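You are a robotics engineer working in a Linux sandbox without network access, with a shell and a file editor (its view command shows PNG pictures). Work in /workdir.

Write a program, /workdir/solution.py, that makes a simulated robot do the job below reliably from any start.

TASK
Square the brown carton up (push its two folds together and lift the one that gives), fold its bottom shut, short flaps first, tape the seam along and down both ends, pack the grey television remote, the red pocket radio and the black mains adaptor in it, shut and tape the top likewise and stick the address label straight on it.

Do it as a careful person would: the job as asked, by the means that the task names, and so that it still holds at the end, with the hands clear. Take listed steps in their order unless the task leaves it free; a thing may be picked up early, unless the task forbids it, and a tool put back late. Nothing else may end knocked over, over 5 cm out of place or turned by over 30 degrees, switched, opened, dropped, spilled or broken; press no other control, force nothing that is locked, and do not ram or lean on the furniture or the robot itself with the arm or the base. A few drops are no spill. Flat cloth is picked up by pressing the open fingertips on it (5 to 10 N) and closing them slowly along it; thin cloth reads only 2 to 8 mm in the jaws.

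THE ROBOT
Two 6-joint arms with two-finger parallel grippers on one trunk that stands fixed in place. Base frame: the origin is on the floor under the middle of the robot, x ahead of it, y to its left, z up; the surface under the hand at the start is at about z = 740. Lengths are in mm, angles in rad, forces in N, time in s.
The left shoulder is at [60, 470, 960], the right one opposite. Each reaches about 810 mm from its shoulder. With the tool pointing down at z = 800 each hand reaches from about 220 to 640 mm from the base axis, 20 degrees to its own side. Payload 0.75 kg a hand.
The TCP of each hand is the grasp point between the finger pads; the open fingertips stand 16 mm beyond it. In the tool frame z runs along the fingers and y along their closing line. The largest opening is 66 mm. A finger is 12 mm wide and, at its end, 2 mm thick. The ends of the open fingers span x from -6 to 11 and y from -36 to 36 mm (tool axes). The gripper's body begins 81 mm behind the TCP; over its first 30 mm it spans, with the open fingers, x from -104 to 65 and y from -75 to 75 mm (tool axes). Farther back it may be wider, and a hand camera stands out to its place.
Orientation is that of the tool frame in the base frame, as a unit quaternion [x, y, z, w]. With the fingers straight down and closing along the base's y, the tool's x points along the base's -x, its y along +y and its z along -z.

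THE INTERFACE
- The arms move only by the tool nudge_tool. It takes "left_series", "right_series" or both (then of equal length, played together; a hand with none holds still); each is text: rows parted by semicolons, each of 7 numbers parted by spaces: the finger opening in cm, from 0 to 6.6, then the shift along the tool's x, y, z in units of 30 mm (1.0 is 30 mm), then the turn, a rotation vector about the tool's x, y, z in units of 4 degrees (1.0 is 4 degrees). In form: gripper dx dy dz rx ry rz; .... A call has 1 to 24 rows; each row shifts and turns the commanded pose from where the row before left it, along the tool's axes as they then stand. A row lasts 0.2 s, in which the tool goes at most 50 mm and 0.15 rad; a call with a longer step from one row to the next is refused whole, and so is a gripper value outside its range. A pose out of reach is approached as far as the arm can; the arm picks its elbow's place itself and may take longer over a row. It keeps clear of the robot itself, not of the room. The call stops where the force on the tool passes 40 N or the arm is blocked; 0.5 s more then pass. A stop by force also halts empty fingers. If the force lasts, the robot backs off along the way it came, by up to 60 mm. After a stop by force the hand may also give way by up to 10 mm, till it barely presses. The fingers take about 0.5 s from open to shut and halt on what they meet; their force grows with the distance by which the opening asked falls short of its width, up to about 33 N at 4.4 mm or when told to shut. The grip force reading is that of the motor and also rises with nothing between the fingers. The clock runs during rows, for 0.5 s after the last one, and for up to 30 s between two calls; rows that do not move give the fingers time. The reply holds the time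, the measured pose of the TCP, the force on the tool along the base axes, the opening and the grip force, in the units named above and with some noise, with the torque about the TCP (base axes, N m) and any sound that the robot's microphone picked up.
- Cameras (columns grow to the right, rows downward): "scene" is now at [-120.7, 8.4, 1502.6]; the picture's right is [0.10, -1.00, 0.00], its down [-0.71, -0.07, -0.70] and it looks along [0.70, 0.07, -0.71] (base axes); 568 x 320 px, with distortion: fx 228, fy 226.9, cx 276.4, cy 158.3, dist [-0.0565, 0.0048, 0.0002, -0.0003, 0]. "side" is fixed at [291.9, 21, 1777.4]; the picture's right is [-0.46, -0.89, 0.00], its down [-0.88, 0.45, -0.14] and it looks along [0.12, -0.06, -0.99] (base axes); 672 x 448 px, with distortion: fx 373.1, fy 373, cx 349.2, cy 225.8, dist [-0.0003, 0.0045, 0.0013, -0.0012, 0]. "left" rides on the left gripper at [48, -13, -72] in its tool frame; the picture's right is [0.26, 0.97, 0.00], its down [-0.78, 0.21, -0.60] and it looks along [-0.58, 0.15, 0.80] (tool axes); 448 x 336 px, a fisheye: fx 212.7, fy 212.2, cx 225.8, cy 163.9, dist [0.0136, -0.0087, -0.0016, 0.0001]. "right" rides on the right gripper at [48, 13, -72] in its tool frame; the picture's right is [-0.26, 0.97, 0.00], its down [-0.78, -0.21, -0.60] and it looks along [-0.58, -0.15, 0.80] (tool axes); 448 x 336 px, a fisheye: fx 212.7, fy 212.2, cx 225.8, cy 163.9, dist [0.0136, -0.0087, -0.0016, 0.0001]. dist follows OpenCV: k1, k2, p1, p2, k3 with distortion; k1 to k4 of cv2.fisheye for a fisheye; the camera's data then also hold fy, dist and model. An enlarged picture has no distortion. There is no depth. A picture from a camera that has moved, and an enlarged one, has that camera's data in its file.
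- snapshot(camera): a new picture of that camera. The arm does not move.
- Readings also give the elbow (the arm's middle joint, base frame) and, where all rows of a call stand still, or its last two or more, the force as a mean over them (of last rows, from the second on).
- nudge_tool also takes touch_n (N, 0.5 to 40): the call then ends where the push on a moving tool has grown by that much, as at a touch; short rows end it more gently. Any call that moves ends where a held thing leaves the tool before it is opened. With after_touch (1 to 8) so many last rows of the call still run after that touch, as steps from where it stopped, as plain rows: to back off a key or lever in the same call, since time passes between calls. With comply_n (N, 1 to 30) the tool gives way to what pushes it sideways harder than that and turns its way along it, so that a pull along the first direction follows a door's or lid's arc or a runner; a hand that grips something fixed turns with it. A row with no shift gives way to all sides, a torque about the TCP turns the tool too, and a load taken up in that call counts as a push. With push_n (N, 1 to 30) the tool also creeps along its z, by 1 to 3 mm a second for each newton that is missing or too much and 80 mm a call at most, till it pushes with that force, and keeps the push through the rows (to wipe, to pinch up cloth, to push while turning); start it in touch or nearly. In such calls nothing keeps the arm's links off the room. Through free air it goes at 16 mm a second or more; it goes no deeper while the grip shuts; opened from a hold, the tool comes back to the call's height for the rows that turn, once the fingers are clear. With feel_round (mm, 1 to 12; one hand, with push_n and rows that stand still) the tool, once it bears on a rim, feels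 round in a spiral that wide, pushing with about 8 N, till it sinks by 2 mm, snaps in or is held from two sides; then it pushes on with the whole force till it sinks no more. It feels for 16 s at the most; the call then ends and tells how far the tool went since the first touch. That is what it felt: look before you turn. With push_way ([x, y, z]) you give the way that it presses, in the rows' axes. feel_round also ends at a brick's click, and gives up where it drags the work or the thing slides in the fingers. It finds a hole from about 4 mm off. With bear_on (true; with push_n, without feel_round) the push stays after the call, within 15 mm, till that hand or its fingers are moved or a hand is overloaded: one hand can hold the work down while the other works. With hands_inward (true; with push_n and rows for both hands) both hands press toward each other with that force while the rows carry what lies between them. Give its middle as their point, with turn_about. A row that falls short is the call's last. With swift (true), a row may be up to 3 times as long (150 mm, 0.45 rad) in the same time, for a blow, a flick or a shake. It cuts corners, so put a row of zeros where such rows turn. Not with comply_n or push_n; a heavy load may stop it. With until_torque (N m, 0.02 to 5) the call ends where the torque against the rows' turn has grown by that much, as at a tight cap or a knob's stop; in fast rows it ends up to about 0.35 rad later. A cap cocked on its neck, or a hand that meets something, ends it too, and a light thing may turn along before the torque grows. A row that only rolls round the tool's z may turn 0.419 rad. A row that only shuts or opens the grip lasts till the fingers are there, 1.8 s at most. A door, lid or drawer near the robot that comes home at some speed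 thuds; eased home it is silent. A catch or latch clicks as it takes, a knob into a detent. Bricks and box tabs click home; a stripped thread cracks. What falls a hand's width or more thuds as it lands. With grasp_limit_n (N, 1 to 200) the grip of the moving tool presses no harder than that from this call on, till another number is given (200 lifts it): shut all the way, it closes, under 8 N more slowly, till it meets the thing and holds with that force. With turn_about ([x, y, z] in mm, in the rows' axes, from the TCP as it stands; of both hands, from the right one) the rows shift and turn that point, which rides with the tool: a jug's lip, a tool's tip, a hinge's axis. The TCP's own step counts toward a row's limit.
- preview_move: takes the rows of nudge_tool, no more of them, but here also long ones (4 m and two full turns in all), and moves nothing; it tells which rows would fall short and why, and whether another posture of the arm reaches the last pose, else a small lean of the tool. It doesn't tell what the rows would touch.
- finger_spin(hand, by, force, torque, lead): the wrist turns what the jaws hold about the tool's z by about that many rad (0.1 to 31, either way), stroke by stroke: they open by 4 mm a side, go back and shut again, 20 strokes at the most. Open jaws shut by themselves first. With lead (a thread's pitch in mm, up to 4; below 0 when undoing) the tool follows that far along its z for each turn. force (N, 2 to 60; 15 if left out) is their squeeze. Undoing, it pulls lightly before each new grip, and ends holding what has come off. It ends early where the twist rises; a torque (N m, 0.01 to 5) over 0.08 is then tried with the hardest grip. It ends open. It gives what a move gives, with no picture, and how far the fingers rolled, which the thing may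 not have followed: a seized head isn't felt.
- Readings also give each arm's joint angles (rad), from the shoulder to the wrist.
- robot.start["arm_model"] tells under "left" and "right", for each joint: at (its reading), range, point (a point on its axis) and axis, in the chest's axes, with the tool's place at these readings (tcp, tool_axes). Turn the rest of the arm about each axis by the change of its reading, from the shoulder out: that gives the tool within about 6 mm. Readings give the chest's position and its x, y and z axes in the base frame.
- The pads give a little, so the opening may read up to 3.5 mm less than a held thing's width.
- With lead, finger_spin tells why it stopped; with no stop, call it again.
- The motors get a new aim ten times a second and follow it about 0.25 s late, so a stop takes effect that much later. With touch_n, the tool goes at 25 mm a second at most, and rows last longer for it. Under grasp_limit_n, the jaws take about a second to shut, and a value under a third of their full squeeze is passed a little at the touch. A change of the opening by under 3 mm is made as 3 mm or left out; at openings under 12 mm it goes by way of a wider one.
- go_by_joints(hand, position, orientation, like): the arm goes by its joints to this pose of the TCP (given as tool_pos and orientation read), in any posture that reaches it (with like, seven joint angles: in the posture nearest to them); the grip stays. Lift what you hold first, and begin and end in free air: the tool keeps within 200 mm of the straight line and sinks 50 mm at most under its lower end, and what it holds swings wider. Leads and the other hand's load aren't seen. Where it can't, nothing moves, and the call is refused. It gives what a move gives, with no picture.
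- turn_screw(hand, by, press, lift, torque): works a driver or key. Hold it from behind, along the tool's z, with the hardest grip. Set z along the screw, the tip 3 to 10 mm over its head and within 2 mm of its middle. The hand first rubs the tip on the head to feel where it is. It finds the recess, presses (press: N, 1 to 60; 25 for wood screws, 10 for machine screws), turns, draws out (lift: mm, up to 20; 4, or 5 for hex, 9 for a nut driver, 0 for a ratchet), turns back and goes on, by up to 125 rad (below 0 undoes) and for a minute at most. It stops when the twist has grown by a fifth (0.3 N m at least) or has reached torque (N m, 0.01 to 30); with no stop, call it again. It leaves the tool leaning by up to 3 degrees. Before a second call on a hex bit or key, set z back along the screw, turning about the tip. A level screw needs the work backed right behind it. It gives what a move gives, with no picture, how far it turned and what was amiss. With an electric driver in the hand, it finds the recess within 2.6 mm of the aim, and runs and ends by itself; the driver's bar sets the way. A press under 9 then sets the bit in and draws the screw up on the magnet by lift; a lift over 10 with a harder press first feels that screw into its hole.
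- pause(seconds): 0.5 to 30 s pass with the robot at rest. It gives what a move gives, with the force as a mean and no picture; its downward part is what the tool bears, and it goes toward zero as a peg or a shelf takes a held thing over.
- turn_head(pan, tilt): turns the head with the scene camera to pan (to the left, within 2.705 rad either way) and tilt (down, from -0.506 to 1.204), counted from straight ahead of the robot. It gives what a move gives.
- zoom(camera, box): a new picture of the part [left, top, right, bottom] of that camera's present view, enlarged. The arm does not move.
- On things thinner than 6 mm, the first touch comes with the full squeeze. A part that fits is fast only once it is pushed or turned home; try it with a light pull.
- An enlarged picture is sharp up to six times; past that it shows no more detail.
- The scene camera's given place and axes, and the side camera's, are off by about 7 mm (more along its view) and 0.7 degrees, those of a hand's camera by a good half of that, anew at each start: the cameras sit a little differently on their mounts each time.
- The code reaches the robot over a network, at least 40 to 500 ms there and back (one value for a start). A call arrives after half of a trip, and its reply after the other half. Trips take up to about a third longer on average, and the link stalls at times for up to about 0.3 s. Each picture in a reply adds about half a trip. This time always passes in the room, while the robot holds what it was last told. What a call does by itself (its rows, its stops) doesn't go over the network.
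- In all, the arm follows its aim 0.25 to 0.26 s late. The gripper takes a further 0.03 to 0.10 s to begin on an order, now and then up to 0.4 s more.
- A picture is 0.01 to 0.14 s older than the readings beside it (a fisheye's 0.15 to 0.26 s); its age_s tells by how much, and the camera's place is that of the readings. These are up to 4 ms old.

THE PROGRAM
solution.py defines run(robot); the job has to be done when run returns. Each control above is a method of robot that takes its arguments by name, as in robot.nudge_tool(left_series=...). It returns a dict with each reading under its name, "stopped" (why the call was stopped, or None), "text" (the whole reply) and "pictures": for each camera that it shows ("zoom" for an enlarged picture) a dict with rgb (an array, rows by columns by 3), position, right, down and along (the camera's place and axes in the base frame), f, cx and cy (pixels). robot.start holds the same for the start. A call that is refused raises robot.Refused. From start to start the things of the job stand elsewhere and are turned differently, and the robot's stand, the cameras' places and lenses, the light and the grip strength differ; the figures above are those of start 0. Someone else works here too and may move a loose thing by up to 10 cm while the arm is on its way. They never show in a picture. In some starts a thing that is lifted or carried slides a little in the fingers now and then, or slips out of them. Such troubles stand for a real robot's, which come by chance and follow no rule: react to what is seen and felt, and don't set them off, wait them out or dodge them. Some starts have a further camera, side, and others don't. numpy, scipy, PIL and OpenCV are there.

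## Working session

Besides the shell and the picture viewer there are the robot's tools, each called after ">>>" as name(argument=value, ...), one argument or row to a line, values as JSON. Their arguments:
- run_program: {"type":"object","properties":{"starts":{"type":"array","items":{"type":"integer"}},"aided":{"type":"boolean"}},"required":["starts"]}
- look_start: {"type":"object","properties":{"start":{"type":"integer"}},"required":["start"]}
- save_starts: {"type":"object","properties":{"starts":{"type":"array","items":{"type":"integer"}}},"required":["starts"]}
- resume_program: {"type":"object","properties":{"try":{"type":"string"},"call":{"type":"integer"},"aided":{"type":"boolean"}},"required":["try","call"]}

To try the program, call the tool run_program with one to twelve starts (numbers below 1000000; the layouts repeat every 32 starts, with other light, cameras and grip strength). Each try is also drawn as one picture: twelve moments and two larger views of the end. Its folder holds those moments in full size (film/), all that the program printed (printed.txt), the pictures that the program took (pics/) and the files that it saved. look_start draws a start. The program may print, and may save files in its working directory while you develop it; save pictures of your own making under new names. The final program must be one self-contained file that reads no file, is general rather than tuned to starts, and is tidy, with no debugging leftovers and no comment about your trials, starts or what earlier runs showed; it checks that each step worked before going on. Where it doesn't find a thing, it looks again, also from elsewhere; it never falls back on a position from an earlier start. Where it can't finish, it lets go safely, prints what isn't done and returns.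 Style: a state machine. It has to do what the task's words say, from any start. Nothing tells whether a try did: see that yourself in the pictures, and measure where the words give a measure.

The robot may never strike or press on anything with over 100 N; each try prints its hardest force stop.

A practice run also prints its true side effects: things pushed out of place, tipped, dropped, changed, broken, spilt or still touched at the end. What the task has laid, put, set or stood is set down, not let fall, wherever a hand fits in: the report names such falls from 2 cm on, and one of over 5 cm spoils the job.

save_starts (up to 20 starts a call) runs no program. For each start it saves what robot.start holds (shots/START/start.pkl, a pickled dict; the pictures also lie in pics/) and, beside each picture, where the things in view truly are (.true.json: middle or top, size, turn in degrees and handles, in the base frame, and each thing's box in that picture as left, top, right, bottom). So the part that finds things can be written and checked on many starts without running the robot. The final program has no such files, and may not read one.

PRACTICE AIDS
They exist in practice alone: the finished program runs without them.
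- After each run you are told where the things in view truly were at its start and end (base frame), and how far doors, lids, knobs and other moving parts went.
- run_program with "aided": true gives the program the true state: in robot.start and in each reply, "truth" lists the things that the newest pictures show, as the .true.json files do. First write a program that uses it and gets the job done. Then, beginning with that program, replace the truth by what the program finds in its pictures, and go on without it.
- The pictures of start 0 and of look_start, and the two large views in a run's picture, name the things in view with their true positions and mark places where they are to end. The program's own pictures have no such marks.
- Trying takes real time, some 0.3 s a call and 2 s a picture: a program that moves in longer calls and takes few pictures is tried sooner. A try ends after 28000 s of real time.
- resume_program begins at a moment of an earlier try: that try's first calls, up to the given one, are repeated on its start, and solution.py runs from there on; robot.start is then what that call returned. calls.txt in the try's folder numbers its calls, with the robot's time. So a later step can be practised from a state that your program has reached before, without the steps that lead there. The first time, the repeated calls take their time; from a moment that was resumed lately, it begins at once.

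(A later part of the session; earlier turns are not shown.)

>>> run_program(
  starts=[226,228,248,251,236,230,245,247,225,227,233,242],
)

```text
start 226: the program ran to its end; ended at 1059 s after 616 calls; force stops 0; side effects: none; picture: runs/094_start226/film.png
truly, at the start (base frame, mm): brown carton middle [422.0, -144.0, 742.0], turned -103.0 degrees; grey television remote middle [343.0, 180.0, 750.0], turned -81.0 degrees; brown carton inside top [383.0, -135.0, 818.0], turned -103.0 degrees; red pocket radio middle [372.0, 88.0, 754.0], turned 79.0 degrees; black mains adaptor middle [520.0, 129.0, 755.0], turned -57.0 degrees; address label middle [604.0, -33.0, 815.0], turned -86.0 degrees; brown carton left bottom flap middle [352.0, -92.0, 748.0], turned to 0.0 degrees (shut 90.0, open 0.0); brown carton front bottom flap middle [340.0, -126.0, 742.0], turned to 0.0 degrees (shut 90.0, open 0.0); brown carton left wall middle [430.0, -110.0, 748.0], turned to 2.0 degrees (shut 90.0, open 0.0); brown carton back bottom flap middle [307.0, -272.0, 751.0], turned to 0.0 degrees (shut 90.0, open 0.0); brown carton back wall middle [389.0, -290.0, 751.0], turned to 178.0 degrees (shut 90.0, open 0.0); brown carton right bottom flap middle [304.0, -307.0, 744.0], turned to -0.0 degrees (shut 90.0, open 0.0); brown carton left top flap middle [508.0, -127.0, 748.0], turned to 0.0 degrees (shut 90.0, open 0.0); brown carton front top flap middle [504.0, -162.0, 742.0], turned to 0.0 degrees (shut 90.0, open 0.0); brown carton back top flap middle [471.0, -308.0, 751.0], turned to 0.0 degrees (shut 90.0, open 0.0); label feeder middle [630.0, -31.0, 777.0], turned -86.0 degrees
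truly, at the end (base frame, mm): brown carton middle [354.0, -105.0, 787.0], turned -5.0 degrees; grey television remote middle [350.0, -143.0, 757.0], turned -94.0 degrees; brown carton inside top [348.0, -181.0, 748.0], turned -5.0 degrees; red pocket radio middle [350.0, -187.0, 789.0], turned -7.0 degrees; black mains adaptor middle [341.0, -206.0, 760.0], turned -97.0 degrees; address label middle [356.0, -159.0, 835.0], turned -97.0 degrees; red tape gun middle [404.0, -493.0, 769.0], turned 12.0 degrees; brown carton back top flap middle [340.0, -220.0, 833.0], turned to 90.0 degrees (shut 90.0, open 0.0); brown carton back wall middle [337.0, -258.0, 787.0], turned to 88.0 degrees (shut 90.0, open 0.0); mug middle [70.0, -810.0, 847.0], turned 110.0 degrees; brown carton left top flap middle [272.0, -177.0, 829.0], turned to 89.7 degrees (shut 90.0, open 0.0); brown carton right top flap middle [419.0, -186.0, 829.0], turned to 89.7 degrees (shut 90.0, open 0.0)
truly, parts that move: brown carton left bottom flap turns from 90 (shut) to 0 (open) degrees: 0 at the start, 0 to 154.1 on the way, 89.7 at the end; brown carton front bottom flap turns from 90 (shut) to 0 (open) degrees: 0 at the start, 0 to 90 on the way, 90 at the end; brown carton left wall turns from 90 (shut) to 0 (open) degrees: 2 at the start, 2 to 135 on the way, 92 at the end; brown carton back bottom flap turns from 90 (shut) to 0 (open) degrees: 0 at the start, -7.1 to 90.4 on the way, 90 at the end; brown carton back wall turns from 90 (shut) to 0 (open) degrees: 178 at the start, 45 to 178 on the way, 88 at the end; brown carton right bottom flap turns from 90 (shut) to 0 (open) degrees: -0 at the start, -0 to 148.2 on the way, 89.7 at the end; brown carton left top flap turns from 90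 (shut) to 0 (open) degrees: 0 at the start, -1.8 to 143.9 on the way, 89.7 at the end; brown carton front top flap turns from 90 (shut) to 0 (open) degrees: 0 at the start, -33.5 to 89.8 on the way, 89.7 at the end

start 228: the program ran to its end; ended at 1129 s after 587 calls; force stops 0; side effects: none; picture: runs/094_start228/film.png
truly, at the start (base frame, mm): brown carton middle [485.0, -149.0, 742.0], turned -83.0 degrees; grey television remote middle [452.0, 122.0, 750.0], turned -91.0 degrees; brown carton inside top [446.0, -154.0, 818.0], turned -83.0 degrees; red pocket radio middle [473.0, 46.0, 754.0], turned -102.0 degrees; black mains adaptor middle [596.0, 50.0, 755.0], turned -72.0 degrees; address label middle [661.0, -89.0, 815.0], turned -89.0 degrees; brown carton front bottom flap middle [402.0, -160.0, 742.0], turned to 0.0 degrees (shut 90.0, open 0.0); brown carton back bottom flap middle [421.0, -309.0, 751.0], turned to 0.0 degrees (shut 90.0, open 0.0); brown carton left bottom flap middle [401.0, -125.0, 748.0], turned to 0.0 degrees (shut 90.0, open 0.0); brown carton right bottom flap middle [429.0, -343.0, 744.0], turned to -0.0 degrees (shut 90.0, open 0.0); brown carton left wall middle [480.0, -114.0, 748.0], turned to 2.0 degrees (shut 90.0, open 0.0); brown carton back wall middle [504.0, -298.0, 751.0], turned to 178.0 degrees (shut 90.0, open 0.0); brown carton left top flap middle [560.0, -104.0, 748.0], turned to 0.0 degrees (shut 90.0, open 0.0); brown carton front top flap middle [568.0, -139.0, 742.0], turned to 0.0 degrees (shut 90.0, open 0.0); brown carton back top flap middle [587.0, -287.0, 751.0], turned to 0.0 degrees (shut 90.0, open 0.0); red tape gun middle [494.0, -484.0, 769.0], turned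 8.0 degrees
truly, at the end (base frame, mm): brown carton middle [418.0, -129.0, 787.0], turned -8.0 degrees; grey television remote middle [419.0, -170.0, 757.0], turned -97.0 degrees; brown carton inside top [407.0, -205.0, 748.0], turned -8.0 degrees; red pocket radio middle [399.0, -206.0, 787.0], turned 174.0 degrees; black mains adaptor middle [412.0, -248.0, 760.0], turned -90.0 degrees; address label middle [413.0, -178.0, 835.0], turned -98.0 degrees; red tape gun middle [500.0, -485.0, 769.0], turned 10.0 degrees; brown carton back top flap middle [407.0, -244.0, 833.0], turned to 90.1 degrees (shut 90.0, open 0.0); brown carton back wall middle [402.0, -282.0, 787.0], turned to 92.0 degrees (shut 90.0, open 0.0); brown carton left top flap middle [337.0, -194.0, 829.0], turned to 90.0 degrees (shut 90.0, open 0.0); mug middle [170.0, -860.0, 847.0], turned 110.0 degrees; brown carton right top flap middle [482.0, -217.0, 829.0], turned to 90.0 degrees (shut 90.0, open 0.0)
truly, parts that move: brown carton front bottom flap turns from 90 (shut) to 0 (open) degrees: 0 at the start, 0 to 90.3 on the way, 90 at the end; brown carton back bottom flap turns from 90 (shut) to 0 (open) degrees: 0 at the start, -8 to 90.4 on the way, 90 at the end; brown carton left bottom flap turns from 90 (shut) to 0 (open) degrees: 0 at the start, -0.3 to 148.8 on the way, 89.7 at the end; brown carton right bottom flap turns from 90 (shut) to 0 (open) degrees: -0 at the start, -0 to 151.2 on the way, 89.7 at the end; brown carton left wall turns from 90 (shut) to 0 (open) degrees: 2 at the start, 2 to 135 on the way, 88 at the end; brown carton back wall turns from 90 (shut) to 0 (open) degrees: 178 at the start, 45 to 178 on the way, 92 at the end; brown carton left top flap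 turns from 90 (shut) to 0 (open) degrees: 0 at the start, 0 to 143.5 on the way, 90 at the end; brown carton front top flap turns from 90 (shut) to 0 (open) degrees: 0 at the start, -35.2 to 90.3 on the way, 90.3 at the end

start 248: the program ran to its end; ended at 1211 s after 589 calls; force stops 0; side effects: none; picture: runs/094_start248/film.png
truly, at the start (base frame, mm): grey television remote middle [438.0, 138.0, 750.0], turned -83.0 degrees; brown carton inside top [444.0, -142.0, 818.0], turned -107.0 degrees; red pocket radio middle [470.0, 31.0, 754.0], turned -96.0 degrees; black mains adaptor middle [625.0, 65.0, 755.0], turned -74.0 degrees; address label middle [656.0, -87.0, 815.0], turned -81.0 degrees; brown carton back bottom flap middle [358.0, -273.0, 751.0], turned to 0.0 degrees (shut 90.0, open 0.0); brown carton front bottom flap middle [402.0, -129.0, 742.0], turned to 0.0 degrees (shut 90.0, open 0.0); brown carton back wall middle [438.0, -297.0, 751.0], turned to 178.0 degrees (shut 90.0, open 0.0); brown carton left bottom flap middle [416.0, -97.0, 748.0], turned to 0.0 degrees (shut 90.0, open 0.0); brown carton left wall middle [492.0, -120.0, 748.0], turned to 2.0 degrees (shut 90.0, open 0.0); brown carton back top flap middle [519.0, -322.0, 751.0], turned to 0.0 degrees (shut 90.0, open 0.0); brown carton front top flap middle [562.0, -178.0, 742.0], turned to 0.0 degrees (shut 90.0, open 0.0); brown carton left top flap middle [569.0, -143.0, 748.0], turned to 0.0 degrees (shut 90.0, open 0.0); label feeder middle [682.0, -83.0, 777.0], turned -81.0 degrees; red tape gun middle [500.0, -515.0, 769.0], turned 6.0 degrees
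truly, at the end (base frame, mm): brown carton middle [409.0, -106.0, 787.0], turned -10.0 degrees; grey television remote middle [405.0, -145.0, 757.0], turned -101.0 degrees; brown carton inside top [396.0, -181.0, 748.0], turned -10.0 degrees; red pocket radio middle [411.0, -183.0, 787.0], turned 169.0 degrees; black mains adaptor middle [390.0, -221.0, 760.0], turned -97.0 degrees; address label middle [402.0, -156.0, 835.0], turned -100.0 degrees; red tape gun middle [505.0, -512.0, 769.0], turned 7.0 degrees; brown carton back top flap middle [393.0, -220.0, 833.0], turned to 90.1 degrees (shut 90.0, open 0.0); brown carton back wall middle [386.0, -258.0, 787.0], turned to 91.6 degrees (shut 90.0, open 0.0); mug middle [170.0, -860.0, 847.0], turned 110.0 degrees; brown carton right top flap middle [470.0, -195.0, 829.0], turned to 90.0 degrees (shut 90.0, open 0.0); brown carton left top flap middle [325.0, -168.0, 829.0], turned to 90.0 degrees (shut 90.0, open 0.0)
truly, parts that move: brown carton back bottom flap turns from 90 (shut) to 0 (open) degrees: 0 at the start, -7.4 to 90.4 on the way, 90 at the end; brown carton front bottom flap turns from 90 (shut) to 0 (open) degrees: 0 at the start, 0 to 90.4 on the way, 90 at the end; brown carton back wall turns from 90 (shut) to 0 (open) degrees: 178 at the start, 45 to 178 on the way, 91.6 at the end; brown carton left bottom flap turns from 90 (shut) to 0 (open) degrees: 0 at the start, 0 to 147.9 on the way, 89.7 at the end; brown carton left wall turns from 90 (shut) to 0 (open) degrees: 2 at the start, 2 to 135 on the way, 88.4 at the end; brown carton back top flap turns from 90 (shut) to 0 (open) degrees: 0 at the start, -54.8 to 90.3 on the way, 90.1 at the end; brown carton front top flap turns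 from 90 (shut) to 0 (open) degrees: 0 at the start, -35.3 to 90.3 on the way, 90.3 at the end; brown carton left top flap turns from 90 (shut) to 0 (open) degrees: 0 at the start, -0.1 to 143.6 on the way, 90 at the end

start 251: the program ran to its end; ended at 1117 s after 594 calls; force stops 0; side effects: none; picture: runs/094_start251/film.png
truly, at the start (base frame, mm): brown carton middle [425.0, -130.0, 742.0], turned -90.0 degrees; grey television remote middle [361.0, 150.0, 750.0], turned 105.0 degrees; brown carton inside top [385.0, -130.0, 818.0], turned -90.0 degrees; red pocket radio middle [366.0, 32.0, 754.0], turned 83.0 degrees; black mains adaptor middle [527.0, 80.0, 755.0], turned -95.0 degrees; address label middle [618.0, -95.0, 815.0], turned -90.0 degrees; brown carton left bottom flap middle [345.0, -95.0, 748.0], turned to 0.0 degrees (shut 90.0, open 0.0); brown carton front bottom flap middle [341.0, -130.0, 742.0], turned to 0.0 degrees (shut 90.0, open 0.0); brown carton back bottom flap middle [341.0, -280.0, 751.0], turned to 0.0 degrees (shut 90.0, open 0.0); brown carton left wall middle [425.0, -95.0, 748.0], turned to 2.0 degrees (shut 90.0, open 0.0); brown carton back wall middle [425.0, -280.0, 751.0], turned to 178.0 degrees (shut 90.0, open 0.0); brown carton left top flap middle [505.0, -95.0, 748.0], turned to 0.0 degrees (shut 90.0, open 0.0); brown carton front top flap middle [509.0, -130.0, 742.0], turned to 0.0 degrees (shut 90.0, open 0.0); brown carton back top flap middle [509.0, -280.0, 751.0], turned to 0.0 degrees (shut 90.0, open 0.0); white spinner cap middle [595.0, -264.0, 1378.0], turned -90.0 degrees; label feeder middle [644.0, -95.0, 777.0], turned -90.0 degrees
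truly, at the end (base frame, mm): brown carton middle [358.0, -113.0, 787.0], turned -8.0 degrees; grey television remote middle [362.0, -151.0, 757.0], turned 84.0 degrees; brown carton inside top [348.0, -189.0, 748.0], turned -8.0 degrees; black mains adaptor middle [349.0, -215.0, 760.0], turned -96.0 degrees; address label middle [364.0, -167.0, 835.0], turned -99.0 degrees; red tape gun middle [455.0, -495.0, 769.0], turned 14.0 degrees; brown carton back top flap middle [345.0, -228.0, 833.0], turned to 90.0 degrees (shut 90.0, open 0.0); brown carton back wall middle [340.0, -266.0, 787.0], turned to 90.8 degrees (shut 90.0, open 0.0); brass thumb nut middle [592.0, -424.0, 1374.0], turned -90.0 degrees; brown carton right top flap middle [422.0, -200.0, 829.0], turned to 89.7 degrees (shut 90.0, open 0.0); brown carton left top flap middle [276.0, -180.0, 829.0], turned to 89.7 degrees (shut 90.0, open 0.0)
truly, parts that move: brown carton left bottom flap turns from 90 (shut) to 0 (open) degrees: 0 at the start, 0 to 146.3 on the way, 89.7 at the end; brown carton front bottom flap turns from 90 (shut) to 0 (open) degrees: 0 at the start, 0 to 90.2 on the way, 90 at the end; brown carton back bottom flap turns from 90 (shut) to 0 (open) degrees: 0 at the start, -7.6 to 90.3 on the way, 90 at the end; brown carton left wall turns from 90 (shut) to 0 (open) degrees: 2 at the start, 2 to 135 on the way, 89.2 at the end; brown carton back wall turns from 90 (shut) to 0 (open) degrees: 178 at the start, 45 to 178 on the way, 90.8 at the end; brown carton left top flap turns from 90 (shut) to 0 (open) degrees: 0 at the start, -1.5 to 144 on the way, 89.7 at the end; brown carton front top flap turns from 90 (shut) to 0 (open) degrees: 0 at the start, -31.6 to 89.7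 on the way, 89.7 at the end; brown carton back top flap turns from 90 (shut) to 0 (open) degrees: 0 at the start, -53.8 to 90.3 on the way, 90 at the end

start 236: the program ran to its end; ended at 1273 s after 690 calls; force stops 0; side effects: none; picture: runs/094_start236/film.png
truly, at the start (base frame, mm): brown carton middle [466.0, -94.0, 742.0], turned -84.0 degrees; grey television remote middle [357.0, 114.0, 750.0], turned -92.0 degrees; brown carton inside top [426.0, -99.0, 818.0], turned -84.0 degrees; red pocket radio middle [337.0, 37.0, 754.0], turned -86.0 degrees; black mains adaptor middle [541.0, 74.0, 755.0], turned -116.0 degrees; address label middle [625.0, -92.0, 815.0], turned -83.0 degrees; brown carton back bottom flap middle [398.0, -253.0, 751.0], turned to 0.0 degrees (shut 90.0, open 0.0); brown carton right bottom flap middle [406.0, -287.0, 744.0], turned to -0.0 degrees (shut 90.0, open 0.0); brown carton back wall middle [482.0, -243.0, 751.0], turned to 178.0 degrees (shut 90.0, open 0.0); brown carton front bottom flap middle [382.0, -103.0, 742.0], turned to 0.0 degrees (shut 90.0, open 0.0); brown carton left bottom flap middle [382.0, -68.0, 748.0], turned to 0.0 degrees (shut 90.0, open 0.0); brown carton left wall middle [462.0, -60.0, 748.0], turned to 2.0 degrees (shut 90.0, open 0.0); brown carton back top flap middle [565.0, -234.0, 751.0], turned to 0.0 degrees (shut 90.0, open 0.0); brown carton front top flap middle [549.0, -85.0, 742.0], turned to 0.0 degrees (shut 90.0, open 0.0); brown carton left top flap middle [541.0, -51.0, 748.0], turned to 0.0 degrees (shut 90.0, open 0.0); white spinner cap middle [595.0, -264.0, 1378.0], turned -90.0 degrees
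truly, at the end (base frame, mm): brown carton middle [383.0, -105.0, 787.0], turned -7.0 degrees; grey television remote middle [388.0, -141.0, 757.0], turned -94.0 degrees; brown carton inside top [374.0, -181.0, 748.0], turned -7.0 degrees; red pocket radio middle [381.0, -191.0, 789.0], turned 172.0 degrees; black mains adaptor middle [373.0, -205.0, 760.0], turned -95.0 degrees; address label middle [374.0, -153.0, 835.0], turned -97.0 degrees; red tape gun middle [448.0, -510.0, 769.0], turned 10.0 degrees; brown carton back top flap middle [375.0, -220.0, 833.0], turned to 90.1 degrees (shut 90.0, open 0.0); brown carton back wall middle [370.0, -258.0, 787.0], turned to 92.4 degrees (shut 90.0, open 0.0); brown carton right top flap middle [449.0, -192.0, 829.0], turned to 90.0 degrees (shut 90.0, open 0.0); brown carton left top flap middle [303.0, -171.0, 829.0], turned to 90.0 degrees (shut 90.0, open 0.0)
truly, parts that move: brown carton back bottom flap turns from 90 (shut) to 0 (open) degrees: 0 at the start, -7.5 to 90.4 on the way, 90 at the end; brown carton right bottom flap turns from 90 (shut) to 0 (open) degrees: -0 at the start, -0 to 150.6 on the way, 89.7 at the end; brown carton back wall turns from 90 (shut) to 0 (open) degrees: 178 at the start, 45 to 178 on the way, 92.4 at the end; brown carton front bottom flap turns from 90 (shut) to 0 (open) degrees: 0 at the start, 0 to 90.4 on the way, 90 at the end; brown carton left bottom flap turns from 90 (shut) to 0 (open) degrees: 0 at the start, -0.5 to 152.2 on the way, 89.7 at the end; brown carton left wall turns from 90 (shut) to 0 (open) degrees: 2 at the start, 2 to 135 on the way, 87.6 at the end; brown carton back top flap turns from 90 (shut) to 0 (open) degrees: 0 at the start, -54.4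 to 90.3 on the way, 90.1 at the end; brown carton front top flap turns from 90 (shut) to 0 (open) degrees: 0 at the start, -29.9 to 90.3 on the way, 90.3 at the end

start 230: the program ran to its end; ended at 1207 s after 609 calls; force stops 0; side effects: none; picture: runs/094_start230/film.png
truly, at the start (base frame, mm): brown carton middle [523.0, -219.0, 742.0], turned -89.0 degrees; grey television remote middle [426.0, 89.0, 750.0], turned 80.0 degrees; brown carton inside top [483.0, -220.0, 818.0], turned -89.0 degrees; red pocket radio middle [387.0, -11.0, 754.0], turned -62.0 degrees; black mains adaptor middle [614.0, 48.0, 755.0], turned -89.0 degrees; address label middle [680.0, -143.0, 815.0], turned -76.0 degrees; brown carton left bottom flap middle [442.0, -186.0, 748.0], turned to 0.0 degrees (shut 90.0, open 0.0); brown carton front bottom flap middle [439.0, -221.0, 742.0], turned to 0.0 degrees (shut 90.0, open 0.0); brown carton left wall middle [522.0, -184.0, 748.0], turned to 2.0 degrees (shut 90.0, open 0.0); brown carton back bottom flap middle [442.0, -371.0, 751.0], turned to 0.0 degrees (shut 90.0, open 0.0); brown carton right bottom flap middle [447.0, -406.0, 744.0], turned to -0.0 degrees (shut 90.0, open 0.0); brown carton back wall middle [526.0, -369.0, 751.0], turned to 178.0 degrees (shut 90.0, open 0.0); brown carton left top flap middle [602.0, -182.0, 748.0], turned to 0.0 degrees (shut 90.0, open 0.0); brown carton front top flap middle [607.0, -217.0, 742.0], turned to 0.0 degrees (shut 90.0, open 0.0); brown carton back top flap middle [610.0, -367.0, 751.0], turned to 0.0 degrees (shut 90.0, open 0.0); label feeder middle [705.0, -137.0, 777.0], turned -76.0 degrees
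truly, at the end (base frame, mm): brown carton middle [404.0, -106.0, 787.0], turned -10.0 degrees; grey television remote middle [402.0, -146.0, 757.0], turned 82.0 degrees; brown carton inside top [391.0, -182.0, 748.0], turned -10.0 degrees; red pocket radio middle [399.0, -189.0, 789.0], turned 169.0 degrees; black mains adaptor middle [386.0, -206.0, 760.0], turned -99.0 degrees; address label middle [404.0, -162.0, 835.0], turned -101.0 degrees; red tape gun middle [510.0, -564.0, 769.0], turned 9.0 degrees; brown carton back top flap middle [385.0, -220.0, 833.0], turned to 90.1 degrees (shut 90.0, open 0.0); brown carton back wall middle [379.0, -258.0, 787.0], turned to 90.2 degrees (shut 90.0, open 0.0); brown carton left top flap middle [319.0, -170.0, 829.0], turned to 90.0 degrees (shut 90.0, open 0.0); brown carton right top flap middle [464.0, -195.0, 829.0], turned to 90.0 degrees (shut 90.0, open 0.0)
truly, parts that move: brown carton left bottom flap turns from 90 (shut) to 0 (open) degrees: 0 at the start, 0 to 150.1 on the way, 89.7 at the end; brown carton front bottom flap turns from 90 (shut) to 0 (open) degrees: 0 at the start, 0 to 90.4 on the way, 90 at the end; brown carton left wall turns from 90 (shut) to 0 (open) degrees: 2 at the start, 2 to 135 on the way, 89.8 at the end; brown carton back bottom flap turns from 90 (shut) to 0 (open) degrees: 0 at the start, -7.5 to 90.4 on the way, 90 at the end; brown carton right bottom flap turns from 90 (shut) to 0 (open) degrees: -0 at the start, -0.3 to 148.6 on the way, 89.7 at the end; brown carton back wall turns from 90 (shut) to 0 (open) degrees: 178 at the start, 45 to 178 on the way, 90.2 at the end; brown carton left top flap turns from 90 (shut) to 0 (open) degrees: 0 at the start, -1.6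 to 141 on the way, 90 at the end; brown carton front top flap turns from 90 (shut) to 0 (open) degrees: 0 at the start, -29.4 to 90.3 on the way, 90.3 at the end

start 245: the program ran to its end; ended at 1049 s after 567 calls; force stops 0; side effects: none; picture: runs/094_start245/film.png
truly, at the start (base frame, mm): brown carton middle [426.0, -281.0, 742.0], turned -83.0 degrees; grey television remote middle [371.0, 7.0, 750.0], turned -94.0 degrees; brown carton inside top [387.0, -285.0, 818.0], turned -83.0 degrees; red pocket radio middle [337.0, -72.0, 754.0], turned -85.0 degrees; black mains adaptor middle [515.0, -49.0, 755.0], turned -111.0 degrees; address label middle [640.0, -193.0, 815.0], turned -90.0 degrees; brown carton back bottom flap middle [360.0, -439.0, 751.0], turned to 0.0 degrees (shut 90.0, open 0.0); brown carton left wall middle [422.0, -246.0, 748.0], turned to 2.0 degrees (shut 90.0, open 0.0); brown carton left bottom flap middle [343.0, -255.0, 748.0], turned to 0.0 degrees (shut 90.0, open 0.0); brown carton back wall middle [444.0, -429.0, 751.0], turned to 178.0 degrees (shut 90.0, open 0.0); brown carton right bottom flap middle [368.0, -474.0, 744.0], turned to -0.0 degrees (shut 90.0, open 0.0); brown carton front bottom flap middle [343.0, -290.0, 742.0], turned to 0.0 degrees (shut 90.0, open 0.0); brown carton left top flap middle [502.0, -236.0, 748.0], turned to 0.0 degrees (shut 90.0, open 0.0); brown carton back top flap middle [527.0, -420.0, 751.0], turned to 0.0 degrees (shut 90.0, open 0.0); brown carton front top flap middle [510.0, -271.0, 742.0], turned to 0.0 degrees (shut 90.0, open 0.0); red tape gun middle [451.0, -602.0, 769.0], turned 4.0 degrees
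truly, at the end (base frame, mm): brown carton middle [397.0, -133.0, 787.0], turned -8.0 degrees; grey television remote middle [391.0, -170.0, 757.0], turned -96.0 degrees; brown carton inside top [387.0, -209.0, 748.0], turned -8.0 degrees; red pocket radio middle [378.0, -216.0, 789.0], turned 176.0 degrees; black mains adaptor middle [390.0, -236.0, 760.0], turned -97.0 degrees; address label middle [392.0, -184.0, 835.0], turned -98.0 degrees; red tape gun middle [457.0, -600.0, 769.0], turned 6.0 degrees; brown carton back top flap middle [384.0, -248.0, 833.0], turned to 90.0 degrees (shut 90.0, open 0.0); brown carton back wall middle [379.0, -286.0, 787.0], turned to 90.8 degrees (shut 90.0, open 0.0); brown carton left top flap middle [315.0, -200.0, 829.0], turned to 90.0 degrees (shut 90.0, open 0.0); brown carton right top flap middle [461.0, -220.0, 829.0], turned to 90.0 degrees (shut 90.0, open 0.0); brown carton front top flap middle [392.0, -171.0, 833.0], turned to 90.3 degrees (shut 90.0, open 0.0); brown carton back bottom flap middle [384.0, -248.0, 742.0], turned to 90.0 degrees (shut 90.0, open 0.0); brown carton left wall middle [277.0, -195.0, 787.0], turned to 89.2 degrees (shut 90.0, open 0.0)
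truly, parts that move: brown carton back bottom flap turns from 90 (shut) to 0 (open) degrees: 0 at the start, -6.6 to 90.6 on the way, 90 at the end; brown carton left wall turns from 90 (shut) to 0 (open) degrees: 2 at the start, 2 to 135 on the way, 89.2 at the end; brown carton left bottom flap turns from 90 (shut) to 0 (open) degrees: 0 at the start, -0.3 to 154.3 on the way, 89.7 at the end; brown carton back wall turns from 90 (shut) to 0 (open) degrees: 178 at the start, 45 to 178 on the way, 90.8 at the end; brown carton right bottom flap turns from 90 (shut) to 0 (open) degrees: -0 at the start, -0 to 149.9 on the way, 89.7 at the end; brown carton front bottom flap turns from 90 (shut) to 0 (open) degrees: 0 at the start, 0 to 90.6 on the way, 90 at the end; brown carton left top flap turns from 90 (shut) to 0 (open) degrees: 0 at the start, -1 to 143.6 on the way, 90 at the end; brown carton back top flap turns from 90 (shut) to 0 (open) degrees: 0 at the start, -54.1 to 90.3 on the way, 90 at the end

start 247: the program ran to its end; ended at 1671 s after 977 calls; force stops 1, the hardest at 40 N; side effects: none; picture: runs/094_start247/film.png
truly, at the start (base frame, mm): grey television remote middle [390.0, 25.0, 750.0], turned -90.0 degrees; brown carton inside top [385.0, -230.0, 818.0], turned -90.0 degrees; red pocket radio middle [359.0, -78.0, 754.0], turned -80.0 degrees; black mains adaptor middle [545.0, -20.0, 755.0], turned -90.0 degrees; address label middle [629.0, -200.0, 815.0], turned -90.0 degrees; brown carton back wall middle [425.0, -380.0, 751.0], turned to 178.0 degrees (shut 90.0, open 0.0); brown carton back bottom flap middle [341.0, -380.0, 751.0], turned to 0.0 degrees (shut 90.0, open 0.0); brown carton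 right bottom flap middle [345.0, -415.0, 744.0], turned to -0.0 degrees (shut 90.0, open 0.0); brown carton right wall middle [425.0, -415.0, 744.0], turned to 2.0 degrees (shut 90.0, open 0.0); brown carton back top flap middle [509.0, -380.0, 751.0], turned to 0.0 degrees (shut 90.0, open 0.0); brown carton left bottom flap middle [345.0, -195.0, 748.0], turned to 0.0 degrees (shut 90.0, open 0.0); brown carton right top flap middle [505.0, -415.0, 744.0], turned to -0.0 degrees (shut 90.0, open 0.0); brown carton left wall middle [425.0, -195.0, 748.0], turned to 2.0 degrees (shut 90.0, open 0.0); brown carton front bottom flap middle [341.0, -230.0, 742.0], turned to 0.0 degrees (shut 90.0, open 0.0); brown carton left top flap middle [505.0, -195.0, 748.0], turned to 0.0 degrees (shut 90.0, open 0.0); brown carton front top flap middle [509.0, -230.0, 742.0], turned to 0.0 degrees (shut 90.0, open 0.0)
truly, at the end (base frame, mm): brown carton middle [401.0, -139.0, 787.0], turned -9.0 degrees; grey television remote middle [399.0, -175.0, 757.0], turned -99.0 degrees; brown carton inside top [389.0, -214.0, 748.0], turned -9.0 degrees; red pocket radio middle [380.0, -216.0, 789.0], turned 175.0 degrees; black mains adaptor middle [391.0, -236.0, 760.0], turned -96.0 degrees; address label middle [395.0, -186.0, 835.0], turned -98.0 degrees; red tape gun middle [457.0, -603.0, 769.0], turned 15.0 degrees; brown carton back top flap middle [388.0, -253.0, 833.0], turned to 90.1 degrees (shut 90.0, open 0.0); brown carton back wall middle [382.0, -291.0, 787.0], turned to 92.0 degrees (shut 90.0, open 0.0); brown carton left top flap middle [319.0, -202.0, 829.0], turned to 90.0 degrees (shut 90.0, open 0.0); brown carton right top flap middle [464.0, -227.0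, 829.0], turned to 90.0 degrees (shut 90.0, open 0.0); brown carton front top flap middle [395.0, -176.0, 833.0], turned to 90.3 degrees (shut 90.0, open 0.0); brown carton back bottom flap middle [388.0, -253.0, 742.0], turned to 90.0 degrees (shut 90.0, open 0.0); brown carton left wall middle [281.0, -198.0, 787.0], turned to 88.0 degrees (shut 90.0, open 0.0)
truly, parts that move: brown carton back wall turns from 90 (shut) to 0 (open) degrees: 178 at the start, 46.7 to 178 on the way, 92 at the end; brown carton back bottom flap turns from 90 (shut) to 0 (open) degrees: 0 at the start, -3.2 to 90.4 on the way, 90 at the end; brown carton right bottom flap turns from 90 (shut) to 0 (open) degrees: -0 at the start, -0 to 153.3 on the way, 89.7 at the end; brown carton right wall turns from 90 (shut) to 0 (open) degrees: 2 at the start, 2 to 133.3 on the way, 88 at the end; brown carton back top flap turns from 90 (shut) to 0 (open) degrees: 0 at the start, -53.1 to 90.3 on the way, 90.1 at the end; brown carton left bottom flap turns from 90 (shut) to 0 (open) degrees: 0 at the start, -0.5 to 153.5 on the way, 89.7 at the end; brown carton right top flap turns from 90 (shut) to 0 (open) degrees: -0 at the start, -1.5 to 143.7 on the way, 90 at the end; brown carton left wall turns from 90 (shut) to 0 (open) degrees: 2 at the start, 2 to 133.3 on the way, 88 at the end

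start 225: the program ran to its end; ended at 2005 s after 976 calls; force stops 0; side effects: none; picture: runs/094_start225/film.png
truly, at the start (base frame, mm): grey television remote middle [407.0, 142.0, 750.0], turned 93.0 degrees; brown carton inside top [437.0, -201.0, 818.0], turned -92.0 degrees; red pocket radio middle [424.0, 43.0, 754.0], turned -76.0 degrees; black mains adaptor middle [537.0, 67.0, 755.0], turned -88.0 degrees; address label middle [653.0, -79.0, 815.0], turned -97.0 degrees; brown carton front bottom flap middle [393.0, -199.0, 742.0], turned to 0.0 degrees (shut 90.0, open 0.0); brown carton left bottom flap middle [398.0, -164.0, 748.0], turned to 0.0 degrees (shut 90.0, open 0.0); brown carton back bottom flap middle [388.0, -349.0, 751.0], turned to 0.0 degrees (shut 90.0, open 0.0); brown carton left wall middle [478.0, -167.0, 748.0], turned to 2.0 degrees (shut 90.0, open 0.0); brown carton back wall middle [472.0, -352.0, 751.0], turned to 178.0 degrees (shut 90.0, open 0.0); brown carton right bottom flap middle [391.0, -384.0, 744.0], turned to -0.0 degrees (shut 90.0, open 0.0); brown carton right wall middle [471.0, -387.0, 744.0], turned to 2.0 degrees (shut 90.0, open 0.0); brown carton left top flap middle [558.0, -169.0, 748.0], turned to 0.0 degrees (shut 90.0, open 0.0); brown carton front top flap middle [560.0, -204.0, 742.0], turned to 0.0 degrees (shut 90.0, open 0.0); brown carton back top flap middle [556.0, -354.0, 751.0], turned to 0.0 degrees (shut 90.0, open 0.0); red tape gun middle [442.0, -540.0, 769.0], turned 15.0 degrees
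truly, at the end (base frame, mm): brown carton middle [410.0, -124.0, 787.0], turned -10.0 degrees; grey television remote middle [407.0, -164.0, 757.0], turned 81.0 degrees; brown carton inside top [397.0, -200.0, 748.0], turned -10.0 degrees; red pocket radio middle [387.0, -218.0, 789.0], turned 173.0 degrees; black mains adaptor middle [395.0, -231.0, 760.0], turned -98.0 degrees; address label middle [405.0, -181.0, 835.0], turned -101.0 degrees; red tape gun middle [452.0, -538.0, 769.0], turned 16.0 degrees; brown carton back top flap middle [393.0, -238.0, 833.0], turned to 90.1 degrees (shut 90.0, open 0.0); brown carton back wall middle [387.0, -276.0, 787.0], turned to 91.3 degrees (shut 90.0, open 0.0); brown carton left top flap middle [326.0, -187.0, 829.0], turned to 90.0 degrees (shut 90.0, open 0.0); brown carton right top flap middle [471.0, -213.0, 829.0], turned to 90.0 degrees (shut 90.0, open 0.0)
truly, parts that move: brown carton front bottom flap turns from 90 (shut) to 0 (open) degrees: 0 at the start, 0 to 90.4 on the way, 90 at the end; brown carton left bottom flap turns from 90 (shut) to 0 (open) degrees: 0 at the start, -0.7 to 152.9 on the way, 89.7 at the end; brown carton back bottom flap turns from 90 (shut) to 0 (open) degrees: 0 at the start, -7.7 to 90.5 on the way, 90 at the end; brown carton left wall turns from 90 (shut) to 0 (open) degrees: 2 at the start, 2 to 135 on the way, 88.7 at the end; brown carton back wall turns from 90 (shut) to 0 (open) degrees: 178 at the start, 45 to 178 on the way, 91.3 at the end; brown carton right bottom flap turns from 90 (shut) to 0 (open) degrees: -0 at the start, -0 to 154.8 on the way, 89.7 at the end; brown carton right wall turns from 90 (shut) to 0 (open) degrees: 2 at the start, 2 to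 135 on the way, 88.7 at the end; brown carton left top flap turns from 90 (shut) to 0 (open) degrees: 0 at the start, -0.1 to 143.6 on the way, 90 at the end

start 227: the program ran to its end; ended at 1339 s after 757 calls; force stops 1, the hardest at 40 N; side effects: none; picture: runs/094_start227/film.png
truly, at the start (base frame, mm): brown carton middle [473.0, -105.0, 742.0], turned -103.0 degrees; grey television remote middle [417.0, 143.0, 750.0], turned -85.0 degrees; brown carton inside top [435.0, -96.0, 818.0], turned -103.0 degrees; red pocket radio middle [316.0, 44.0, 754.0], turned -55.0 degrees; black mains adaptor middle [553.0, 102.0, 755.0], turned -99.0 degrees; address label middle [649.0, -82.0, 815.0], turned -97.0 degrees; brown carton back bottom flap middle [357.0, -232.0, 751.0], turned to 0.0 degrees (shut 90.0, open 0.0); brown carton back wall middle [439.0, -251.0, 751.0], turned to 178.0 degrees (shut 90.0, open 0.0); brown carton right bottom flap middle [353.0, -267.0, 744.0], turned to -0.0 degrees (shut 90.0, open 0.0); brown carton front bottom flap middle [392.0, -86.0, 742.0], turned to 0.0 degrees (shut 90.0, open 0.0); brown carton left bottom flap middle [403.0, -52.0, 748.0], turned to 0.0 degrees (shut 90.0, open 0.0); brown carton left wall middle [481.0, -71.0, 748.0], turned to 2.0 degrees (shut 90.0, open 0.0); brown carton back top flap middle [521.0, -270.0, 751.0], turned to 0.0 degrees (shut 90.0, open 0.0); brown carton front top flap middle [555.0, -124.0, 742.0], turned to 0.0 degrees (shut 90.0, open 0.0); brown carton left top flap middle [559.0, -89.0, 748.0], turned to 0.0 degrees (shut 90.0, open 0.0); label feeder middle [675.0, -85.0, 777.0], turned -97.0 degrees
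truly, at the end (base frame, mm): brown carton middle [415.0, -84.0, 787.0], turned -8.0 degrees; grey television remote middle [415.0, -120.0, 757.0], turned -97.0 degrees; brown carton inside top [404.0, -160.0, 748.0], turned -8.0 degrees; red pocket radio middle [417.0, -168.0, 789.0], turned 172.0 degrees; black mains adaptor middle [402.0, -184.0, 760.0], turned -97.0 degrees; address label middle [408.0, -137.0, 835.0], turned -100.0 degrees; red tape gun middle [463.0, -531.0, 769.0], turned 12.0 degrees; brown carton back wall middle [397.0, -237.0, 787.0], turned to 91.7 degrees (shut 90.0, open 0.0); brown carton back top flap middle [403.0, -199.0, 833.0], turned to 90.1 degrees (shut 90.0, open 0.0)
truly, parts that move: brown carton back bottom flap turns from 90 (shut) to 0 (open) degrees: 0 at the start, -8.1 to 90.6 on the way, 90 at the end; brown carton back wall turns from 90 (shut) to 0 (open) degrees: 178 at the start, 45 to 178 on the way, 91.7 at the end; brown carton right bottom flap turns from 90 (shut) to 0 (open) degrees: -0 at the start, -0 to 151.2 on the way, 89.7 at the end; brown carton front bottom flap turns from 90 (shut) to 0 (open) degrees: 0 at the start, 0 to 90.5 on the way, 90 at the end; brown carton left bottom flap turns from 90 (shut) to 0 (open) degrees: 0 at the start, -0.9 to 155.6 on the way, 89.7 at the end; brown carton left wall turns from 90 (shut) to 0 (open) degrees: 2 at the start, 2 to 135 on the way, 88.3 at the end; brown carton back top flap turns from 90 (shut) to 0 (open) degrees: 0 at the start, -54 to 90.3 on the way, 90.1 at the end; brown carton front top flap turns from 90 (shut) to 0 (open) degrees: 0 at the start, -38.1 to 90.3 on the way, 90.3 at the end

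start 233: the program ran to its end; ended at 1451 s after 773 calls; force stops 1, the hardest at 40 N; side effects: none; picture: runs/094_start233/film.png
truly, at the start (base frame, mm): brown carton middle [383.0, -106.0, 742.0], turned -83.0 degrees; grey television remote middle [340.0, 175.0, 750.0], turned -90.0 degrees; brown carton inside top [344.0, -111.0, 818.0], turned -83.0 degrees; red pocket radio middle [357.0, 93.0, 754.0], turned -104.0 degrees; black mains adaptor middle [541.0, 152.0, 755.0], turned -108.0 degrees; address label middle [588.0, -39.0, 815.0], turned -82.0 degrees; brown carton left wall middle [379.0, -71.0, 748.0], turned to 2.0 degrees (shut 90.0, open 0.0); brown carton back wall middle [402.0, -255.0, 751.0], turned to 178.0 degrees (shut 90.0, open 0.0); brown carton front bottom flap middle [300.0, -117.0, 742.0], turned to 0.0 degrees (shut 90.0, open 0.0); brown carton left bottom flap middle [300.0, -81.0, 748.0], turned to 0.0 degrees (shut 90.0, open 0.0); brown carton front top flap middle [467.0, -96.0, 742.0], turned to 0.0 degrees (shut 90.0, open 0.0); brown carton back bottom flap middle [319.0, -265.0, 751.0], turned to 0.0 degrees (shut 90.0, open 0.0); brown carton left top flap middle [458.0, -62.0, 748.0], turned to 0.0 degrees (shut 90.0, open 0.0); brown carton back top flap middle [485.0, -245.0, 751.0], turned to 0.0 degrees (shut 90.0, open 0.0); label feeder middle [614.0, -36.0, 777.0], turned -82.0 degrees; red tape gun middle [404.0, -466.0, 769.0], turned 13.0 degrees
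truly, at the end (base frame, mm): brown carton middle [372.0, -100.0, 787.0], turned -10.0 degrees; grey television remote middle [367.0, -135.0, 757.0], turned -99.0 degrees; brown carton inside top [359.0, -175.0, 748.0], turned -10.0 degrees; red pocket radio middle [349.0, -171.0, 787.0], turned 176.0 degrees; black mains adaptor middle [360.0, -212.0, 760.0], turned -99.0 degrees; address label middle [365.0, -147.0, 835.0], turned -100.0 degrees; red tape gun middle [411.0, -455.0, 769.0], turned 15.0 degrees; brass thumb nut middle [542.0, -466.0, 1374.0], turned -90.0 degrees; brass thumb nut middle [542.0, -420.0, 1374.0], turned -90.0 degrees; brown carton back wall middle [349.0, -252.0, 787.0], turned to 91.6 degrees (shut 90.0, open 0.0); brown carton back top flap middle [356.0, -214.0, 833.0], turned to 90.1 degrees (shut 90.0, open 0.0); orange television supply board middle [572.0, -610.0, 1391.0], turned -90.0 degrees; brass thumb nut middle [542.0, -374.0, 1374.0], turned -90.0 degrees; white nylon spacer middle [595.0, -466.0, 1381.0], turned -90.0 degrees; brass thumb nut middle [595.0, -420.0, 1374.0], turned -90.0 degrees; mug middle [70.0, -810.0, 847.0], turned 110.0 degrees
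truly, parts that move: brown carton left wall turns from 90 (shut) to 0 (open) degrees: 2 at the start, 2 to 135 on the way, 88.4 at the end; brown carton back wall turns from 90 (shut) to 0 (open) degrees: 178 at the start, 45 to 178 on the way, 91.6 at the end; brown carton front bottom flap turns from 90 (shut) to 0 (open) degrees: 0 at the start, 0 to 90.4 on the way, 90 at the end; brown carton left bottom flap turns from 90 (shut) to 0 (open) degrees: 0 at the start, -0.4 to 153.3 on the way, 89.7 at the end; brown carton front top flap turns from 90 (shut) to 0 (open) degrees: 0 at the start, -35.3 to 90.3 on the way, 90.3 at the end; brown carton back bottom flap turns from 90 (shut) to 0 (open) degrees: 0 at the start, -8 to 90.4 on the way, 90 at the end; brown carton left top flap turns from 90 (shut) to 0 (open) degrees: 0 at the start, -0.8 to 143.6 on the way, 90 at the end; brown carton back top flap turns from 90 (shut) to 0 (open) degrees: 0 at the start, -55.2 to 90.3 on the way, 90.1 at the end

start 242: the program ran to its end; ended at 1548 s after 916 calls; force stops 0; side effects: none; picture: runs/094_start242/film.png
truly, at the start (base frame, mm): brown carton middle [411.0, -111.0, 742.0], turned -104.0 degrees; grey television remote middle [340.0, 177.0, 750.0], turned -89.0 degrees; brown carton inside top [373.0, -101.0, 818.0], turned -104.0 degrees; red pocket radio middle [368.0, 96.0, 754.0], turned 84.0 degrees; black mains adaptor middle [533.0, 150.0, 755.0], turned -121.0 degrees; address label middle [582.0, -47.0, 815.0], turned -87.0 degrees; brown carton front bottom flap middle [330.0, -90.0, 742.0], turned to 0.0 degrees (shut 90.0, open 0.0); brown carton left bottom flap middle [342.0, -57.0, 748.0], turned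 to 0.0 degrees (shut 90.0, open 0.0); brown carton back bottom flap middle [294.0, -236.0, 751.0], turned to 0.0 degrees (shut 90.0, open 0.0); brown carton left wall middle [420.0, -77.0, 748.0], turned to 2.0 degrees (shut 90.0, open 0.0); brown carton back wall middle [375.0, -256.0, 751.0], turned to 178.0 degrees (shut 90.0, open 0.0); brown carton left top flap middle [497.0, -96.0, 748.0], turned to 0.0 degrees (shut 90.0, open 0.0); brown carton front top flap middle [493.0, -131.0, 742.0], turned to 0.0 degrees (shut 90.0, open 0.0); brown carton back top flap middle [456.0, -277.0, 751.0], turned to 0.0 degrees (shut 90.0, open 0.0); red t-shirt middle [691.0, 139.0, 772.0], its own corners (two of the hem, then the upper outer ends) [[687.0, 218.0, 741.0], [695.0, 146.0, 741.0], [593.0, 90.0, 741.0], [768.0, 194.0, 741.0]], the middle of its top edge [669.0, 55.0, 745.0], 20% lying open; label feeder middle [608.0, -45.0, 777.0], turned -87.0 degrees
truly, at the end (base frame, mm): brown carton middle [340.0, -78.0, 861.0], turned 173.0 degrees; grey television remote middle [340.0, 177.0, 750.0], turned -89.0 degrees; brown carton inside top [331.0, -154.0, 901.0], turned 173.0 degrees; red pocket radio middle [312.0, 71.0, 754.0], turned 82.0 degrees; black mains adaptor middle [533.0, 150.0, 755.0], turned -121.0 degrees; address label middle [582.0, -47.0, 815.0], turned -87.0 degrees; red tape gun middle [406.0, -480.0, 769.0], turned 16.0 degrees; brown carton back wall middle [328.0, -231.0, 861.0], turned to 87.6 degrees (shut 90.0, open 0.0); brown carton back bottom flap middle [333.0, -193.0, 907.0], turned to 90.0 degrees (shut 90.0, open 0.0); brown carton left bottom flap middle [407.0, -165.0, 903.0], turned to 90.0 degrees (shut 90.0, open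 0.0); brown carton back top flap middle [328.0, -231.0, 778.0], turned to -0.6 degrees (shut 90.0, open 0.0); brown carton right bottom flap middle [261.0, -144.0, 903.0], turned to 90.0 degrees (shut 90.0, open 0.0); mug middle [70.0, -810.0, 847.0], turned 110.0 degrees; brown carton left wall middle [445.0, -168.0, 861.0], turned to 92.4 degrees (shut 90.0, open 0.0)
truly, parts that move: brown carton front bottom flap turns from 90 (shut) to 0 (open) degrees: 0 at the start, 0 to 90.3 on the way, 90.3 at the end; brown carton left bottom flap turns from 90 (shut) to 0 (open) degrees: 0 at the start, 0 to 148.7 on the way, 90 at the end; brown carton back bottom flap turns from 90 (shut) to 0 (open) degrees: 0 at the start, -7.6 to 90.3 on the way, 90 at the end; brown carton left wall turns from 90 (shut) to 0 (open) degrees: 2 at the start, 2 to 133.8 on the way, 92.4 at the end; brown carton back wall turns from 90 (shut) to 0 (open) degrees: 178 at the start, 46.2 to 178 on the way, 87.6 at the end; brown carton left top flap turns from 90 (shut) to 0 (open) degrees: 0 at the start, 0 to 1.5 on the way, 0.6 at the end; brown carton front top flap turns from 90 (shut) to 0 (open) degrees: 0 at the start, 0 to 5.7 on the way, 1.2 at the end; brown carton back top flap turns from 90 (shut) to 0 (open) degrees: 0 at the start, -3 to 1.9 on the way, -0.6 at the end
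```

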